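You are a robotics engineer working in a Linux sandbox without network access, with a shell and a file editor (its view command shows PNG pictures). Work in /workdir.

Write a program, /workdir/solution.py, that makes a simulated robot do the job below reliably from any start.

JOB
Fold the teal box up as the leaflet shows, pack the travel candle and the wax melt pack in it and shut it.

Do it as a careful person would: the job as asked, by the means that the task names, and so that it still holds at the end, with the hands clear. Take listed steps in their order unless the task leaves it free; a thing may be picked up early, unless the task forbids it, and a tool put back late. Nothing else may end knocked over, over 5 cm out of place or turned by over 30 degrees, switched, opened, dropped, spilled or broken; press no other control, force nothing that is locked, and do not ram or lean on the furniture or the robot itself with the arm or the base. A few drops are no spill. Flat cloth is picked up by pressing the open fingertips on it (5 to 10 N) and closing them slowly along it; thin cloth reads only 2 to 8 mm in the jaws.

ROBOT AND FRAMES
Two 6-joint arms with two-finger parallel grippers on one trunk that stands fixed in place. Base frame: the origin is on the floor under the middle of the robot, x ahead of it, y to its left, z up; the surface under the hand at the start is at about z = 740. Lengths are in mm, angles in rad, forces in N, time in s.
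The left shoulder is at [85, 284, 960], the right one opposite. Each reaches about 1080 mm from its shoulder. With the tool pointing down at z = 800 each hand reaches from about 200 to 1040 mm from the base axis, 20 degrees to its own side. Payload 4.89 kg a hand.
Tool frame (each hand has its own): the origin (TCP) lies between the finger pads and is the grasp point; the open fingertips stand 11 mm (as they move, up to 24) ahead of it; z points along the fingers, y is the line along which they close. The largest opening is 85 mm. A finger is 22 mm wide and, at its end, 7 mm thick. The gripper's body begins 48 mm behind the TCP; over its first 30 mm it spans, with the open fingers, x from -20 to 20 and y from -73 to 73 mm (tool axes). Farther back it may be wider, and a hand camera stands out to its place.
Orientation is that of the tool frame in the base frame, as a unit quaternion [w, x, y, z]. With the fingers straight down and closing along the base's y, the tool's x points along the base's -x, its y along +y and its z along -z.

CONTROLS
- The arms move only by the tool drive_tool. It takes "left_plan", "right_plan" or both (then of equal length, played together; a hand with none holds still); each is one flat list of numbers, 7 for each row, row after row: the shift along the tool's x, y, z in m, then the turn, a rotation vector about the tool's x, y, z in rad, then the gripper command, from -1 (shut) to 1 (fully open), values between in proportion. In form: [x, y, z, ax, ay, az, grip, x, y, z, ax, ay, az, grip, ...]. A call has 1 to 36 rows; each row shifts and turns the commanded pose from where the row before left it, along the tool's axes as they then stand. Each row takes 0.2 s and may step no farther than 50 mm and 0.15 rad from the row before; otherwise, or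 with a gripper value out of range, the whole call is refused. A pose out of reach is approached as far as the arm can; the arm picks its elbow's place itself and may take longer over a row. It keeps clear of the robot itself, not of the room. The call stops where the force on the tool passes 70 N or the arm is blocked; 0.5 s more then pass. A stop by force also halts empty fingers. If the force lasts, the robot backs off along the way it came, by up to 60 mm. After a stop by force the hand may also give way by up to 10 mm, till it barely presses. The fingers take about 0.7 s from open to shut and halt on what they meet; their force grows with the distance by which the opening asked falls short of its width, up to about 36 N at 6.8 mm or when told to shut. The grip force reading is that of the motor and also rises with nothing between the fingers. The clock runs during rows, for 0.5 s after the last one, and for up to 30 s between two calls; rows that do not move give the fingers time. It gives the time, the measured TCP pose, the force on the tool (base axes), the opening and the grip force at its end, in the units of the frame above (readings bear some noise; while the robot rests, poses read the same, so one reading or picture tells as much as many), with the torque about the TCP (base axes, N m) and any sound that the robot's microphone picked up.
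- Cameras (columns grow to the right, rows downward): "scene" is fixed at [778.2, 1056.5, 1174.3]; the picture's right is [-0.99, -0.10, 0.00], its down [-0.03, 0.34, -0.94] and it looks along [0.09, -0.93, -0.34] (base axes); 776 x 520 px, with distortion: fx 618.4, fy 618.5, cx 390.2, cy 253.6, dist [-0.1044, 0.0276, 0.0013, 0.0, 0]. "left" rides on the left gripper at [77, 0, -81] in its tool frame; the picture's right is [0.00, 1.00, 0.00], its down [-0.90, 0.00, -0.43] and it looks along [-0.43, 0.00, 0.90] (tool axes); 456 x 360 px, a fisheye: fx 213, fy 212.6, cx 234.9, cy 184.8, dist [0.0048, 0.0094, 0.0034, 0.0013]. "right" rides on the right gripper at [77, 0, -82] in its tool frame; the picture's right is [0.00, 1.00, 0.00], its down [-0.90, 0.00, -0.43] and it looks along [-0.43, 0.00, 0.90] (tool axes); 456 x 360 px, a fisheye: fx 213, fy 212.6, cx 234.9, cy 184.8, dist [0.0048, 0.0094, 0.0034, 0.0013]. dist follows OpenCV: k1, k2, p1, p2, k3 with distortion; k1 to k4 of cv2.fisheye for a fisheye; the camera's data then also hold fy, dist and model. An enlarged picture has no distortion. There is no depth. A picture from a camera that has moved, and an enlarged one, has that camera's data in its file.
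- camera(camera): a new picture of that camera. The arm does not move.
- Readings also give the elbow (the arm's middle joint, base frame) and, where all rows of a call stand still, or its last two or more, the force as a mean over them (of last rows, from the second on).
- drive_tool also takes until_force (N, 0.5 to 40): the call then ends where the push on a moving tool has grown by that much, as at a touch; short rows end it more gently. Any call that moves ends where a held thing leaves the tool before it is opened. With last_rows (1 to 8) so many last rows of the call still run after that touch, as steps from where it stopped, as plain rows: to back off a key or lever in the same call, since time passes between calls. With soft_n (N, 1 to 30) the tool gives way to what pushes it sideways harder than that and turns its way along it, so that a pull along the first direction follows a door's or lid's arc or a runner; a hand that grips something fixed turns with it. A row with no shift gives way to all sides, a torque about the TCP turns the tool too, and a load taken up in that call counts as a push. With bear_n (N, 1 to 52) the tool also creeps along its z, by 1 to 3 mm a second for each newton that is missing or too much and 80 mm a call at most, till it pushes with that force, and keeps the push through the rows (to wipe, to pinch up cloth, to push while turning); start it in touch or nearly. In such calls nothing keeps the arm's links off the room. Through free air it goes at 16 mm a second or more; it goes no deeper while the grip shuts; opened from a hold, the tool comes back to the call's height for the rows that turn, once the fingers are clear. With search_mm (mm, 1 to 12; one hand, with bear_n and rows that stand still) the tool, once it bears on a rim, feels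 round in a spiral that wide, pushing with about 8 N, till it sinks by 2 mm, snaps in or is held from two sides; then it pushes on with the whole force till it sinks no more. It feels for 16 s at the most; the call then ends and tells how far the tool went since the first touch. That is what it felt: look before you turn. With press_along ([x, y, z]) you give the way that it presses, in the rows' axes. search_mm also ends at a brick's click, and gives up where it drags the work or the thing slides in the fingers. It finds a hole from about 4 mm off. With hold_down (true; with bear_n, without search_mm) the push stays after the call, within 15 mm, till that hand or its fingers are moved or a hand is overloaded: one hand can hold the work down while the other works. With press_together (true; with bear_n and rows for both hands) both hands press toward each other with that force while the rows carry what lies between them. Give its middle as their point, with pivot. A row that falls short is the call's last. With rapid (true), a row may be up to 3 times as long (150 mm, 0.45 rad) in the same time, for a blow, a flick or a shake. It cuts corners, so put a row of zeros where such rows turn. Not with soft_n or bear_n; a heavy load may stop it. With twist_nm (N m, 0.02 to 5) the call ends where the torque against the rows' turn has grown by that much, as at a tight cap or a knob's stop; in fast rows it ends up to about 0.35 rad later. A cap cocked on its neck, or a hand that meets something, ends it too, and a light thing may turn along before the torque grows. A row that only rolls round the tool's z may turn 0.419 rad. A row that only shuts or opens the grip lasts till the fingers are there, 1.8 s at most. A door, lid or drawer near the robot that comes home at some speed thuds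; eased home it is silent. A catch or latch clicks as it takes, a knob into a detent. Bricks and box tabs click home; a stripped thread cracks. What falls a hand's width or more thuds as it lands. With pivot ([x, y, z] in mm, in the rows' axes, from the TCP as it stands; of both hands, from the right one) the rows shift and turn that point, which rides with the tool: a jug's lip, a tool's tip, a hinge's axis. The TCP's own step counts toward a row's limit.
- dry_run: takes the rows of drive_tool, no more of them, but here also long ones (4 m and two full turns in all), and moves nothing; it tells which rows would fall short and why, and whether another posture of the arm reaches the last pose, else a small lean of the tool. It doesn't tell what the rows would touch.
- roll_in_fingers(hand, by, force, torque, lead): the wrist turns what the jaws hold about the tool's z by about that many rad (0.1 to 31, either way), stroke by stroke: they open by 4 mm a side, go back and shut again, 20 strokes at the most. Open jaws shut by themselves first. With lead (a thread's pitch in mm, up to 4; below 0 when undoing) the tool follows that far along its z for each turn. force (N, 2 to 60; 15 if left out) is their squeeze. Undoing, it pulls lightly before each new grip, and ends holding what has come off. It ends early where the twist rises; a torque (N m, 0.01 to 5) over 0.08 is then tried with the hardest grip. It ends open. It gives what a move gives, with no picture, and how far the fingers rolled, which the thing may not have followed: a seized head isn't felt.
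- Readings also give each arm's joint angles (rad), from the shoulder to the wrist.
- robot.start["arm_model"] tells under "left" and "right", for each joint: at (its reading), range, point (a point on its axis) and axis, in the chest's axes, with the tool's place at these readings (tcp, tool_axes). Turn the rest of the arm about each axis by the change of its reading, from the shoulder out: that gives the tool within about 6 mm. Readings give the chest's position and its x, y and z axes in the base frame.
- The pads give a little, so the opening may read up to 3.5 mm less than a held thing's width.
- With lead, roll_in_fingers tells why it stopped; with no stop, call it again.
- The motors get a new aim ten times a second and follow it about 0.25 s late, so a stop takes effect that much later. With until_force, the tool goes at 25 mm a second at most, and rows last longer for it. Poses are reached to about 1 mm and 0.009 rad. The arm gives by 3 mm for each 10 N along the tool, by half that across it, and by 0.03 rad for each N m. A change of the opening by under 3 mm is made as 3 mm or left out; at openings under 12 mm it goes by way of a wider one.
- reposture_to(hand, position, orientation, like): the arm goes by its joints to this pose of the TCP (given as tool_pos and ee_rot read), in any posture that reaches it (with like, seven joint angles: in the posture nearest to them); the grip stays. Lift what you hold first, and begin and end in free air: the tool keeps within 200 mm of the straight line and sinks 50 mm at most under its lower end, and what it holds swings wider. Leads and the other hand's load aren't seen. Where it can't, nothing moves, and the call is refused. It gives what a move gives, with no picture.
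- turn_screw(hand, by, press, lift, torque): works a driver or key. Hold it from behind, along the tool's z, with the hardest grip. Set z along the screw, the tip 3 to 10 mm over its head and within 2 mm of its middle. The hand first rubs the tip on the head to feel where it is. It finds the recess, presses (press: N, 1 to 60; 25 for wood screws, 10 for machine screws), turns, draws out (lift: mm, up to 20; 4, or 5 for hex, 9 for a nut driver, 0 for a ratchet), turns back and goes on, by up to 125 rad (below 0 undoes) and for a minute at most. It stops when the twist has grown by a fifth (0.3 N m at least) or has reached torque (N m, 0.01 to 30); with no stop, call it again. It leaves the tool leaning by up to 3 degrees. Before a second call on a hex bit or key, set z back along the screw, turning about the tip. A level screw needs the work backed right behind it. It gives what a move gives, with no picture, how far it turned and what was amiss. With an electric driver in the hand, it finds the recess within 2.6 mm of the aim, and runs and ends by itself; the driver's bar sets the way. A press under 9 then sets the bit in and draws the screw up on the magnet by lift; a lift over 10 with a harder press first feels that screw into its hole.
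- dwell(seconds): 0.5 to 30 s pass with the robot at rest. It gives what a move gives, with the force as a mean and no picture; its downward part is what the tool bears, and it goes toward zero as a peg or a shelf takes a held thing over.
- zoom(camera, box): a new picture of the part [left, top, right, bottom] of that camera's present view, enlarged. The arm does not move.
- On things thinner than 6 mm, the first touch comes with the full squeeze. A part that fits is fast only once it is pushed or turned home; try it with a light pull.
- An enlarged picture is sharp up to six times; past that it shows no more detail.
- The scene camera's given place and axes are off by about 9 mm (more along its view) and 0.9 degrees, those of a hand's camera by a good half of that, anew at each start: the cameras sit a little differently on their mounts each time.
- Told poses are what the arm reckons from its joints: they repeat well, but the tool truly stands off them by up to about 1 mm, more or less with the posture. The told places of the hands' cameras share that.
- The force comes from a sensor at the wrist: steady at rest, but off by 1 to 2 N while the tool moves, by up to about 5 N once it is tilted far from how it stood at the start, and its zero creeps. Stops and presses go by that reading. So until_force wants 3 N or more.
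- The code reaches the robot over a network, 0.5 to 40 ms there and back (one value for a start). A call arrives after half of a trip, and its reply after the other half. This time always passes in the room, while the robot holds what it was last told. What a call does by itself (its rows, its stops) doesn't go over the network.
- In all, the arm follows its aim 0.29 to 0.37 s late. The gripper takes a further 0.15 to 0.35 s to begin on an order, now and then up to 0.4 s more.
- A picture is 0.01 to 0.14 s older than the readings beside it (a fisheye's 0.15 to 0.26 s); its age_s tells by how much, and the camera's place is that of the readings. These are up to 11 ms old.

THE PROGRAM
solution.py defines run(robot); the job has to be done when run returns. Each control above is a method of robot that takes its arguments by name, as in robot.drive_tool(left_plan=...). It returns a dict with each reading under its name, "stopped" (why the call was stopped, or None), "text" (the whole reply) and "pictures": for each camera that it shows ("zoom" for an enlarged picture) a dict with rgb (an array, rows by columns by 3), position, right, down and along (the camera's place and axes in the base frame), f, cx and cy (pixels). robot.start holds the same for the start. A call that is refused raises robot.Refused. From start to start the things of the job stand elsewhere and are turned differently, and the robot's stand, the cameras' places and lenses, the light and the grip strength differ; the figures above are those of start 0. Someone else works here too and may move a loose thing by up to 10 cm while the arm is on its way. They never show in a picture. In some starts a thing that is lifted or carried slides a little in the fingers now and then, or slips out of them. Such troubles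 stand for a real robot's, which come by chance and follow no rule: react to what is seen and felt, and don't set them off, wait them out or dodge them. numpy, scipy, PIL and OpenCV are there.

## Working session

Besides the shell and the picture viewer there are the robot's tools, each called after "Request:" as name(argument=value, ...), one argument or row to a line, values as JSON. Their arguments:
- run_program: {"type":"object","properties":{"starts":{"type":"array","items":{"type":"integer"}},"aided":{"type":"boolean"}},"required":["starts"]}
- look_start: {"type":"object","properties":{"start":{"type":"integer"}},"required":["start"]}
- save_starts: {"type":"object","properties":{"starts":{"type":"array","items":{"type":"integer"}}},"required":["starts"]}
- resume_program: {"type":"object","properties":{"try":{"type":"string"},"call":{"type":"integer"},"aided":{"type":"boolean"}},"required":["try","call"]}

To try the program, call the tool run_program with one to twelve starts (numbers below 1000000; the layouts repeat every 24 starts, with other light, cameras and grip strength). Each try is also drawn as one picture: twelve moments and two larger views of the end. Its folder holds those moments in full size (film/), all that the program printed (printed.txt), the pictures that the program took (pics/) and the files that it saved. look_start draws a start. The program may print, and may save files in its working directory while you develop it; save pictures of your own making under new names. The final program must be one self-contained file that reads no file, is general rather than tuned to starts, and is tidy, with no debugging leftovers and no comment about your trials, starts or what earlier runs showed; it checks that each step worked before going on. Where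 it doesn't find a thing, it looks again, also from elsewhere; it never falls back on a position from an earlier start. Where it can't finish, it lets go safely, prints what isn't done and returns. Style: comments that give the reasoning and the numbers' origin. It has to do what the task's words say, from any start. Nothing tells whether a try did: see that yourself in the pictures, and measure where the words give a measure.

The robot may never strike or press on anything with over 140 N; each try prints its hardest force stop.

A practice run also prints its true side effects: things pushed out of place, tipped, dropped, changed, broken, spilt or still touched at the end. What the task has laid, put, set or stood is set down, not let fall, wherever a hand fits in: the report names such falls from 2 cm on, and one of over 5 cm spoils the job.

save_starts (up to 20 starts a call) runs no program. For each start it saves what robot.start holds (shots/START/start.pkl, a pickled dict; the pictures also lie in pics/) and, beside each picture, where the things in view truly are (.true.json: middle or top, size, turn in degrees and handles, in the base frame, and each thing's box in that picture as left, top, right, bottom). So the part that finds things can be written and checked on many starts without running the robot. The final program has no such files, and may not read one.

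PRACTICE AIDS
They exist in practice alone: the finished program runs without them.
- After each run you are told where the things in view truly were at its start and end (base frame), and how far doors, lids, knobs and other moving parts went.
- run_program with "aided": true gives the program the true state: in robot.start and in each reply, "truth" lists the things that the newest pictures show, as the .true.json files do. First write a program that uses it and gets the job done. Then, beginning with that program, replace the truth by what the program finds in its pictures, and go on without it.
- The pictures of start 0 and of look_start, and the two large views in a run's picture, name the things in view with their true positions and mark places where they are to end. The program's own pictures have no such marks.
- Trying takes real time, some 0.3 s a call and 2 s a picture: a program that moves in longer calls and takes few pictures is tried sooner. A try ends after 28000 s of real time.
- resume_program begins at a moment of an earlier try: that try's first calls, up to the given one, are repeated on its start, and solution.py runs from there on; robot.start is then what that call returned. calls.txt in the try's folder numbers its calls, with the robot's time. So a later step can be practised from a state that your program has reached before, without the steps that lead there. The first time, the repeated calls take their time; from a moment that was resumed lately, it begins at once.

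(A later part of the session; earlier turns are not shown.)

```bash
cd /workdir; ls; ls dev sol; wc -l sol/*
```

```text
__pycache__
dev
pics
runs
shots
sol
solution.py
start0
dev:
build.sh
dbg.py
e1.py
e10.py
e11.py
e12.py
e13.py
e14.py
e15.py
e2.py
e3.py
e4.py
e5.py
e6.py
e7.py
e8.py
e9.py
edge0.py
far.py
kin.py
last.sh
lib.py
lib0.py
mk.sh
model.py
mosaic.py
off.py
steps.py
steps_v1.py
t1.py
vis.py

sol:
a_geometry.py
b_vision.py
c_arms.py
d_job.py
  201 sol/a_geometry.py
  295 sol/b_vision.py
  108 sol/c_arms.py
  615 sol/d_job.py
 1219 total
## ctx4: final code in sol/{a_geometry,b_vision,c_arms,d_job}.py ; dev/build.sh [shim] -> solution.py ; dev/off.py = offline helpers (overlay, sheet); dev/dbg.py = shim (logs vs truth, dumps views)
```

```bash
cd /workdir; cat sol/a_geometry.py sol/b_vision.py
```

```text
"""Fold the teal mailer box, pack the candle and the wax melts in it and shut it.

A flat card gives the fingers no hold, so the blank is slid until the panels to be raised hang
over the table's near edge. One hand then holds the card down while the other lifts a panel from
below. The hand cameras fit a hinged model of the box before and after every fold.

Lengths are in mm, angles in degrees, forces in N. The box frame has its origin on the table under
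the middle of the base, x along the front wall and y toward the lid.
"""
import itertools
import re
from collections import namedtuple

import cv2
import numpy as np
from scipy.optimize import least_squares
from scipy.spatial.transform import Rotation

TABLE = 740.0  # height of the table top, from the robot's description
CARD = 3.0     # thickness of the board; its creases hinge at half of that
HANDS = {"left": 1, "right": -1}  # sign of the base's y on each hand's own side


class Trouble(Exception):
    """A step has failed in a way that trying again does not mend."""


# ---------------------------------------------------------------- frames and tool poses

def vec(*values):
    return np.array(values, float)


def heading(azimuth):
    return vec(np.cos(np.radians(azimuth)), np.sin(np.radians(azimuth)), 0)


def spin(axis, angle):
    return cv2.Rodrigues(np.radians(angle) * np.asarray(axis, float))[0]


def wrap(angle, period=360):
    return (angle + period / 2) % period - period / 2


X, Y, Z = np.eye(3)


def aim(camera, lean=0, toward=0):
    """Tool down with its camera toward one azimuth, and the wrist leaning toward another."""
    return spin(heading(toward + 90), lean) @ spin(Z, camera) @ np.diag([1.0, -1.0, -1.0])


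def from_side(side, lean, back=0):
    """Tool leaning out over the box's left (-1) or right (1), and by `back` toward its lid.

    The camera faces inward, where it stays clear of the card and sees the whole box.
    """
    return spin(X, -back) @ aim(90 + 90 * side, lean, 90 - 90 * side)


def tip_ahead(width):
    """The fingers swing on 57.5 mm links: the tips lead the TCP by 11 mm open and 24 mm shut."""
    return np.sqrt(57.5 ** 2 - (width / 2 - 5.7) ** 2) - 33.1


class Pose(namedtuple("Pose", "tcp rot width")):
    def moved(self, shift):
        return self._replace(tcp=self.tcp + shift)

    def opened(self, width):
        return self._replace(width=width)

    @property
    def tip(self):
        return self.tcp + self.rot[:, 2] * tip_ahead(self.width)


class Frame:
    """A place and a turn on the table top."""

    def __init__(self, x, y, yaw):
        self.origin, self.yaw, self.rot = vec(x, y, TABLE), yaw, spin(Z, yaw)

    @classmethod
    def through(cls, local, world, yaw):
        """The frame with this yaw that brings a point of its own to a point of the table."""
        return cls(*(world - spin(Z, yaw) @ local)[:2], yaw)

    def world(self, points):
        return np.asarray(points, float) @ self.rot.T + self.origin

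    def local(self, points):
        return (points - self.origin) @ self.rot

    def pose(self, tip, rot, width=0.0):
        """The tool pose that puts the middle of the fingertips at a point of this frame."""
        rot = self.rot @ rot
        return Pose(self.world(tip) - rot[:, 2] * tip_ahead(width), rot, width)

    def shifted(self, pose, *shift):
        return pose.moved(self.rot @ vec(*shift))


BASE = Frame(0, 0, 0)


# ---------------------------------------------------------------- the box as hinged panels

Panel = namedtuple("Panel", "parent crease outward outline")


def named(side, part):
    return ("left " if side < 0 else "right ") + part


def make_panels():
    """The flat blank, measured in enlarged pictures of it. Parents precede their children."""
    def strip(y0, half0, y1, half1):
        return [(half0, y0), (half1, y1), (-half1, y1), (-half0, y0)]

    panels = {
        "base": (None, (0, 0), (0, 1), strip(-64, 81.5, 64, 81.5)),
        "front wall": ("base", (0, -64), (0, -1), strip(-64, 82, -105.3, 82)),
        "wall top": ("front wall", (0, -105.3), (0, -1), strip(-105.3, 79, -112.1, 79)),
        "inner wall": ("wall top", (0, -112.1), (0, -1), strip(-112.1, 79, -152, 76)),
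        "back wall": ("base", (0, 64), (0, 1), strip(64, 82, 105.3, 82)),
        "lid": ("back wall", (0, 105.3), (0, 1), strip(105.3, 78, 223.2, 78)),
        "lid flap": ("lid", (0, 223.2), (0, 1), strip(223.2, 72, 256, 60.5)),
    }
    for side in (-1, 1):
        wall = named(side, "side")
        for part, parent, crease, outward, outline in (
            ("side", "base", (81.5, 0), (1, 0), [(81.5, -61), (123, -61), (123, 61), (81.5, 61)]),
            ("front ear", wall, (103, -61), (0, -1),
             [(85, -61), (121.5, -61), (121.5, -93), (111, -113.5), (85, -113.5)]),
            ("back ear", wall, (103, 61), (0, 1),
             [(85, 61), (121.5, 61), (121.5, 90), (112, 108.5), (85, 108.5)]),
            ("lid wing", "lid", (77, 165), (1, 0),
             [(77, 109), (80, 109), (90, 113.5), (100, 126), (110.5, 146), (110.5, 204), (77, 216.5)]),
            ("tab", "inner wall", (44, -152), (0, -1), [(27, -152), (61, -152), (58, -155), (30, -155)]),
        ):
            shape = (np.array(points) * (side, 1) for points in (crease, outward, outline))
            panels[named(side, part)] = (parent, *shape)
    return {name: Panel(parent, vec(*crease, CARD / 2), vec(*outward, 0), np.array(outline, float))
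            for name, (parent, crease, outward, outline) in panels.items()}


PANELS = make_panels()
NAMES = list(PANELS)
BALANCE = vec(0, 50, 0)  # the flat blank's centre of area


def fold_up(angles):
    """For each panel, the rotation and shift that take its flat points into the box frame."""
    placed = {None: (np.eye(3), np.zeros(3))}
    for name, panel in PANELS.items():
        rot, shift = placed[panel.parent]
        if angles.get(name):
            hinge = spin((panel.outward[1], -panel.outward[0], 0), angles[name])
            rot, shift = rot @ hinge, shift + rot @ (panel.crease - hinge @ panel.crease)
        placed[name] = rot, shift
    return placed


def carried_by(name):
    """A panel and all that hang on it."""
    return [name] + [n for child in NAMES if PANELS[child].parent == name for n in carried_by(child)]


def edges_of(name):
    """Start, end and outward normal of each edge of a panel, which is convex."""
    outline = PANELS[name].outline
    for a, b in zip(outline, np.roll(outline, -1, 0)):
        normal = vec(b[1] - a[1], a[0] - b[0]) / np.linalg.norm(b - a)
        yield a, b, normal * np.sign(normal @ (a - outline.mean(0)))


def finger_skin(both):
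    """Points on the last 60 mm of both shut fingers, or of one finger, from its pad's tip."""
    heights = np.arange(60.0)
    half_x = np.interp(heights, [0, 37, 45], [11, 11, 19.5])
    half_y = np.interp(heights, [0, 2, 7, 14, 37, 45, 60], [5.5, 7.5, 9, 15, 17, 30, 42])
    ticks = np.linspace(-1, 1, 9)
    return np.array([(x * u, y * (v if both else (v + 1) / 2), -h)
                     for h, x, y in zip(heights, half_x, half_y) for u in ticks for v in ticks
                     if h == 0 or 1 in (abs(u), abs(v))])


SHUT_FINGERS, ONE_FINGER = finger_skin(True), finger_skin(False)


def bearing(name, angles, spot, rot, skin=SHUT_FINGERS):
    """Where the tip is when the fingers lie against a panel's outer face, over a flat spot of it."""
    turn, shift = fold_up(angles)[name]
    points = skin @ (turn.T @ rot).T + vec(*spot, 0)
    over = np.all([(points[:, :2] - a) @ normal < 0 for a, _, normal in edges_of(name)], axis=0)
    return shift + turn @ vec(*spot, -points[over, 2].max())


Box = namedtuple("Box", "frame angles")


# ---------------------------------------------------------------- pictures

def gripper_hulls(width):
    """Convex pieces that enclose a gripper, in its tool frame: fingers and links, then the rest."""
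    def block(*levels):
        return np.array([(x, y, z) for z, xs, ys in levels
                         for x in np.linspace(*xs, 4) for y in np.linspace(*ys, 4)])

    tip, hulls = tip_ahead(width), []
    for side in (-1, 1):
        pad, back = side * (width / 2 - 1), side * (width / 2 + 17)
        hulls.append(block((tip + 1, (-12, 12), (pad, back - side * 7)), (tip - 14, (-12, 12), (pad, back)),
                           (tip - 45, (-13, 13), (pad, back))))
        hulls.append(block((tip - 36, (-21, 21), (pad, back + side * 6)), (-55, (-21, 21), (0, side * 75)),
                           (-85, (-40, 40), (0, side * 75))))
    return hulls, [block((-50, (-40, 40), (-45, 45)), (-300, (-66, 50), (-60, 60))),
                   block((-65, (60, 100), (-25, 25)), (-130, (30, 100), (-25, 25)))]


class View:
    """A hand camera's picture, with the error of that camera's mount taken out."""

    def __init__(self, picture, hand, poses, mount):
        self.hand, self.rgb = hand, picture["rgb"].astype(np.float32)
        self.told = vec(*picture["position"]), np.array([picture[k] for k in ("right", "down", "along")]).T
        self.focal, self.centre = vec(picture["f"], picture["fy"]), vec(picture["cx"], picture["cy"])
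        self.bend = np.r_[picture["dist"][::-1], 1]
        self.remount(mount)
        # Green exceeds red by a third of their sum or more on the teal print, in light and shade,
        # and not at all on the table, the floor, the robot and the board's brown cut edges.
        red, green = np.moveaxis(cv2.GaussianBlur(self.rgb, (0, 0), 0.6)[..., :2], -1, 0)
        self.excess = green - red
        self.teal = np.clip((self.excess / (green + red + 8) - 0.07) / 0.2, 0, 1)
        self.clear = self.unhidden(poses)

    def remount(self, mount):
        """`mount` is the camera's shift (mm) and turn (degrees) in its own told axes."""
        position, axes = self.told
        self.position, self.axes = position + axes @ mount[:3], axes @ spin(mount[3:], 1)

    def unhidden(self, poses):
        """1 within the lens's round field where no gripper is in the way, else 0."""
        clear = np.zeros(self.teal.shape, np.uint8)
        cv2.circle(clear, tuple(int(c) for c in self.centre), int(1.04 * self.focal[0]), 1, -1)
        for hand, pose in poses.items():
            fingers, rest = gripper_hulls(pose.width)
            for hull in fingers + ([] if hand == self.hand else rest):
                points = hull @ pose.rot.T + pose.tcp
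                points = points[(points - self.position) @ self.axes[:, 2] > 0]
                if len(points):
                    cv2.fillConvexPoly(clear, cv2.convexHull(self.pixels(points).astype(np.int32)), 0)
        # The margin covers a mount that is still uncorrected: 5 mm at the fingers' 110 mm.
        return cv2.erode(clear, np.ones((11, 11), np.uint8), borderValue=0).astype(np.float32)

    def pixels(self, points):
        p = (points - self.position) @ self.axes
        radius = np.maximum(np.hypot(p[..., 0], p[..., 1]), 1e-9)
        theta = np.minimum(np.arctan2(radius, p[..., 2]), 1.5)
        scale = theta * np.polyval(self.bend, theta ** 2) / radius
        return p[..., :2] * scale[..., None] * self.focal + self.centre

    def rays(self, pixels):
        p = (pixels - self.centre) / self.focal
        radius = np.maximum(np.hypot(p[:, 0], p[:, 1]), 1e-9)
        ticks = np.linspace(0, 1.5, 150)
        theta = np.interp(radius, ticks * np.polyval(self.bend, ticks ** 2), ticks)
        return np.c_[p * (np.sin(theta) / radius)[:, None], np.cos(theta)] @ self.axes.T


def sample(image, pixels):
    """An image's values at a table of pixel positions; 0 outside it."""
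    return cv2.remap(image, pixels.astype(np.float32), None, cv2.INTER_LINEAR)


def from_above(view, xs, ys, height):
    """The colours on a level grid (x down the rows), and where they can be trusted."""
    x, y = np.meshgrid(xs, ys, indexing="ij")
    pixels = view.pixels(np.dstack([x, y, np.full_like(x, TABLE + height)]))
    return sample(view.rgb, pixels), sample(view.clear, pixels) > 0.99


def find_table_edge(views):
    """The x of the table's near edge, which runs along y: a step from grey floor to warm wood."""
    xs, scores = np.arange(400.0, 720.0), []
    for view in views:
        rgb, clear = from_above(view, xs, np.arange(-500.0, 500.0, 4), 0)
        plain = clear & (rgb.min(-1) > 70) & (rgb[..., 0] > 0.85 * rgb[..., 1])
        shade = np.log(rgb + 5)
        steps = np.ma.array(shade[10:] - shade[:-10], mask=np.dstack([~(plain[10:] & plain[:-10])] * 3))
        step = np.ma.median(steps, axis=1).filled(0)
        score = abs(step.mean(1)) + 3 * (step[:, 0] - step[:, 2])
        scores.append(cv2.GaussianBlur(score[:, None], (0, 0), 2)[:, 0])
    # Lines on the floor shift from view to view; only the edge is a step in all of them.
    return xs[5 + np.min(scores, axis=0).argmax()]


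# ---------------------------------------------------------------- the candle and the wax melts

Item = namedtuple("Item", "name width length height coloured")
CANDLE = Item("travel candle", 53, 53, 28, lambda r, g, b: (b > 1.35 * g + 5) & (r > 1.15 * g))
WAX = Item("wax melt pack", 42, 80, 22, lambda r, g, b: (g > 1.7 * b + 10) & (r > g) & (g > 0.68 * r))


def find_item(item, views):
    """The item's frame (x across its width) from the view that shows it best, or None."""
    cell, found = 1.5, []
    xs, ys = np.arange(430.0, 1200.0, cell), np.arange(-650.0, 650.0, cell)
    for view in views:
        # Seen at a slant, a block's outline is still centred on it at half its height.
        rgb, clear = from_above(view, xs, ys, item.height / 2)
        mask = (item.coloured(*np.moveaxis(rgb, -1, 0)) & clear).astype(np.uint8)
        mask = cv2.morphologyEx(mask, cv2.MORPH_OPEN, np.ones((3, 3), np.uint8))
        # The wax pack's white label, 40 mm long, may cut its yellow in two.
        groups = cv2.connectedComponentsWithStats(cv2.dilate(mask, np.ones((31, 31), np.uint8)))
        for label in np.flatnonzero(groups[2][1:, cv2.CC_STAT_AREA] > 2000) + 1:
            cells = np.argwhere((groups[1] == label) & (mask > 0))
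            middle, size, yaw = cv2.minAreaRect((cells * cell + (xs[0], ys[0])).astype(np.float32))
            slant = np.linalg.norm(middle - view.position[:2]) / (view.position[2] - TABLE)
            over = np.sort(size) - (item.width, item.length)
            if over.min() < -22 or over.max() > 12 + item.height * slant or len(cells) < 300:
                continue
            around = np.clip(cells[::5, None] + [(4, 4), (4, -4), (-4, 4), (-4, -4)], 0, np.subtract(mask.shape, 1))
            cut = not clear[around[..., 0], around[..., 1]].all()
            found.append((slant + 2 * cut, Frame(*middle, yaw + 90 * (size[0] > size[1]))))
    return min(found, key=lambda f: f[0])[1] if found else None


# ---------------------------------------------------------------- fitting the box to pictures

def make_rims(spacing=5.0):
    """Points along both faces' outlines: their panels, flat places, tangents and outward normals."""
    rims = []
    for index, name in enumerate(NAMES):
        for a, b, normal in edges_of(name):
            count = int(np.linalg.norm(b - a) / spacing)
            for share, z in itertools.product((np.arange(count) + 0.5) / max(count, 1), (0, CARD)):
                rims.append((index, *(a + share * (b - a)), z, -normal[1], normal[0], 0, *normal, 0))
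    rims = np.array(rims)
    return rims[:, 0].astype(int), rims[:, 1:4], rims[:, 4:7], rims[:, 7:]


def make_slabs():
    """Each panel as half spaces (normal, offset), and whether that face is printed or a cut edge."""
    slabs = []
    for name, panel in PANELS.items():
        creases = [p for p in PANELS.values() if p.parent == name] + [panel] * bool(panel.parent)
        faces = [(0, 0, 1, CARD, 1), (0, 0, -1, 0, 1)]
        for a, b, normal in edges_of(name):
            creased = any(abs((end - p.crease[:2]) @ p.outward[:2]).max() < 1.5
                          for p in creases for end in [np.array([a, b])])
            faces.append((*normal, 0, normal @ a, creased and name != "inner wall"))
        slabs.append(faces + faces[:1] * (9 - len(faces)))
    slabs = np.array(slabs, float)
    return slabs[..., :3], slabs[..., 3], slabs[..., 4] > 0


RIM_PANEL, RIM_POINT, RIM_ALONG, RIM_OUT = make_rims()
SLAB_NORMAL, SLAB_OFFSET, SLAB_PRINTED = make_slabs()


def placed_in_base(box):
    placed = fold_up(box.angles)
    return (box.frame.rot @ np.array([placed[name][0] for name in NAMES]),
            box.frame.world([placed[name][1] for name in NAMES]))


def rim_points(placed, rims, offset=0):
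    panel = RIM_PANEL[rims]
    return np.einsum("nij,nj->ni", placed[0][panel], RIM_POINT[rims] + offset) + placed[1][panel]


def shows_print(placed, view, pixels):
    """Whether the ray of each pixel first meets a printed face of the model."""
    normals = np.einsum("pij,pkj->pki", placed[0], SLAB_NORMAL)
    room = SLAB_OFFSET - np.einsum("pki,pi->pk", normals, view.position - placed[1])
    rate = np.tensordot(view.rays(pixels), normals, (1, 2)) + 1e-12
    distance = room / rate
    entries = np.where(rate < 0, distance, 0)
    entry = entries.max(2)
    entry[entry >= np.where(rate > 0, distance, np.inf).min(2)] = np.inf
    rays, first = np.arange(len(pixels)), entry.argmin(1)
    return np.isfinite(entry[rays, first]) & SLAB_PRINTED[first, entries[rays, first].argmax(1)]


def visible_rims(box, view, names=NAMES):
    """The rim points at which this view should show teal ending, their pixels and outward normals."""
    placed = placed_in_base(box)
    rims = np.flatnonzero(np.isin(RIM_PANEL, [NAMES.index(name) for name in names]))
    pixels, along, out = (view.pixels(rim_points(placed, rims, d)) for d in (0, RIM_ALONG[rims], RIM_OUT[rims]))
    normals = (along - pixels)[:, ::-1] * (1, -1)
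    normals *= (np.sign((normals * (out - pixels)).sum(1)) / np.linalg.norm(normals, axis=1))[:, None]
    keep = np.flatnonzero(sample(view.clear, pixels[None])[0] > 0.99)
    # The change must lie at this very rim, and be wide enough on both sides to show.
    for offset in (0.2, -0.2, 1.2, -1.5):
        keep = keep[shows_print(placed, view, pixels[keep] + offset * normals[keep]) == (offset < 0)]
    return rims[keep], pixels[keep], normals[keep]


def profiles(image, pixels, normals, offsets):
    if not len(pixels):
        return np.zeros((0, len(offsets)))
    return sample(image, pixels[:, None] + np.asarray(offsets)[:, None] * normals[:, None])


def support(box, views, names=NAMES):
    """For each rim point that should show, how plainly teal ends there (0 to 1)."""
    drops = [profiles(view.teal, *visible_rims(box, view, names)[1:], [-2.5, -1.5, 0.7, 1.5]) for view in views]
    drops = np.concatenate(drops)
    return np.clip(drops[:, :2].max(1) - drops[:, 2:].min(1), 0, 1)


def match_rims(box, view, reach, names):
    """The visible rims that have an end of teal within `reach` pixels, and where that is."""
    rims, pixels, normals = visible_rims(box, view, names)
    offsets = np.arange(-reach - 2, reach + 2.1, 0.5)
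    teal, excess, clear = (profiles(im, pixels, normals, offsets) for im in (view.teal, view.excess, view.clear))
    drop = (teal[:, :-8] - np.minimum(teal[:, 6:-2], teal[:, 8:])) * clear[:, 4:-4]
    slope = np.maximum(excess[:, 3:-5] - excess[:, 5:-3], 0)
    nearness = 1 - 0.5 * abs(offsets[4:-4]) / reach
    best = ((drop > 0.4) * slope * nearness).argmax(1)
    # The excess of green mixes linearly across a blurred edge, so its slope is centred on it.
    weight = slope ** 2 * (abs(np.arange(slope.shape[1]) - best[:, None]) <= 3) + 1e-9
    found = pixels + normals * (weight @ offsets[4:-4] / weight.sum(1))[:, None]
    good = drop[np.arange(len(rims)), best] > 0.4
    return rims[good], found[good], normals[good]


def fit_box(box, views, hinges=(), mounts=None, reaches=(7, 4, 2.5), names=NAMES):
    """Move the model, turn the named hinges and, if given, correct the mounts, to match the rims."""
    hands = list(mounts or ())
    start = np.r_[box.frame.origin[:2], box.frame.yaw, [box.angles[name] for name in hinges],
                  np.ravel([mounts[hand] for hand in hands])]
    # What the pictures leave open stays near its start: these are the errors to be expected.
    spread = np.r_[15, 15, 8, [8] * len(hinges), ([5] * 3 + [0.6] * 3) * len(hands)]

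    def apply(values):
        for hand, mount in zip(hands, values[3 + len(hinges):].reshape(-1, 6)):
            mounts[hand] = mount
        for view in views if hands else ():
            view.remount(mounts[view.hand])
        return Box(Frame(*values[:3]), {**box.angles, **dict(zip(hinges, values[3:]))})

    def misfit(values, matches):
        placed = placed_in_base(apply(values))
        gaps = [((view.pixels(rim_points(placed, rims)) - found) * normals).sum(1)
                for view, (rims, found, normals) in zip(views, matches)]
        return np.concatenate(gaps + [(values - start) / spread])

    values = start
    for reach in reaches:
        matches = [match_rims(apply(values), view, reach, names) for view in views]
        values = least_squares(misfit, values, args=(matches,), loss="cauchy", f_scale=reach / 4,
                               x_scale=spread, max_nfev=12).x
    return apply(values)


def search_box(box, views, span, turn):
    """The pose, within +-span mm and +-turn degrees, with teal inside its outline and none outside."""
    placed, rims = placed_in_base(box), np.arange(0, len(RIM_PANEL), 7)
    probes = []
    for view in views:
        inner, outer = (rim_points(placed, rims, d * RIM_OUT[rims]) for d in (-8, 8))
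        rim = ~shows_print(placed, view, view.pixels(outer)) & shows_print(placed, view, view.pixels(inner))
        points = box.frame.local(np.r_[inner[rim], outer[rim]]) - BALANCE
        # What is hidden or beyond the picture speaks neither for a pose nor against it.
        probes.append((view, points.T, np.repeat([1, -1], rim.sum()), (view.teal - 0.5) * view.clear))

    def scores(poses):
        cos, sin = np.cos(np.radians(poses[:, 2:])), np.sin(np.radians(poses[:, 2:]))
        total = np.zeros(len(poses))
        for view, (x, y, z), sign, evidence in probes:
            world = [poses[:, :1] + cos * x - sin * y, poses[:, 1:2] + sin * x + cos * y, TABLE + z + 0 * cos]
            total += sample(evidence, view.pixels(np.dstack(world))) @ sign if len(sign) else 0
        return total

    def grid(*counts):
        return np.array(list(itertools.product(*(range(-n, n + 1) for n in counts))))

    step = vec(20, 20, 10)
    poses = vec(*box.frame.world(BALANCE)[:2], box.frame.yaw) + step * grid(span // 20, span // 20, turn // 10)
    # Many poses stay in the race at first, as the blank turned end for end fits nearly as well.
    for kept in (100, 40, 10, 3):
        best = poses[np.argsort(-np.concatenate([scores(part) for part in np.array_split(poses, 16)]))[:kept]]
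        step = step / 2
        poses = np.unique((best[:, None] + step * grid(1, 1, 1)).reshape(-1, 3), axis=0)
    x, y, yaw = poses[scores(poses).argmax()]
    return Box(Frame.through(BALANCE, vec(x, y, 0), yaw), box.angles)


def scan_hinge(box, views, name, low, high):
    """The box with one hinge at the angle, from low to high, that the pictures bear out best."""
    trials = [Box(box.frame, {**box.angles, name: angle}) for angle in np.arange(low, high + 1, 3.0)]
    return max(trials, key=lambda trial: (support(trial, views, carried_by(name)) - 0.35).sum())
```

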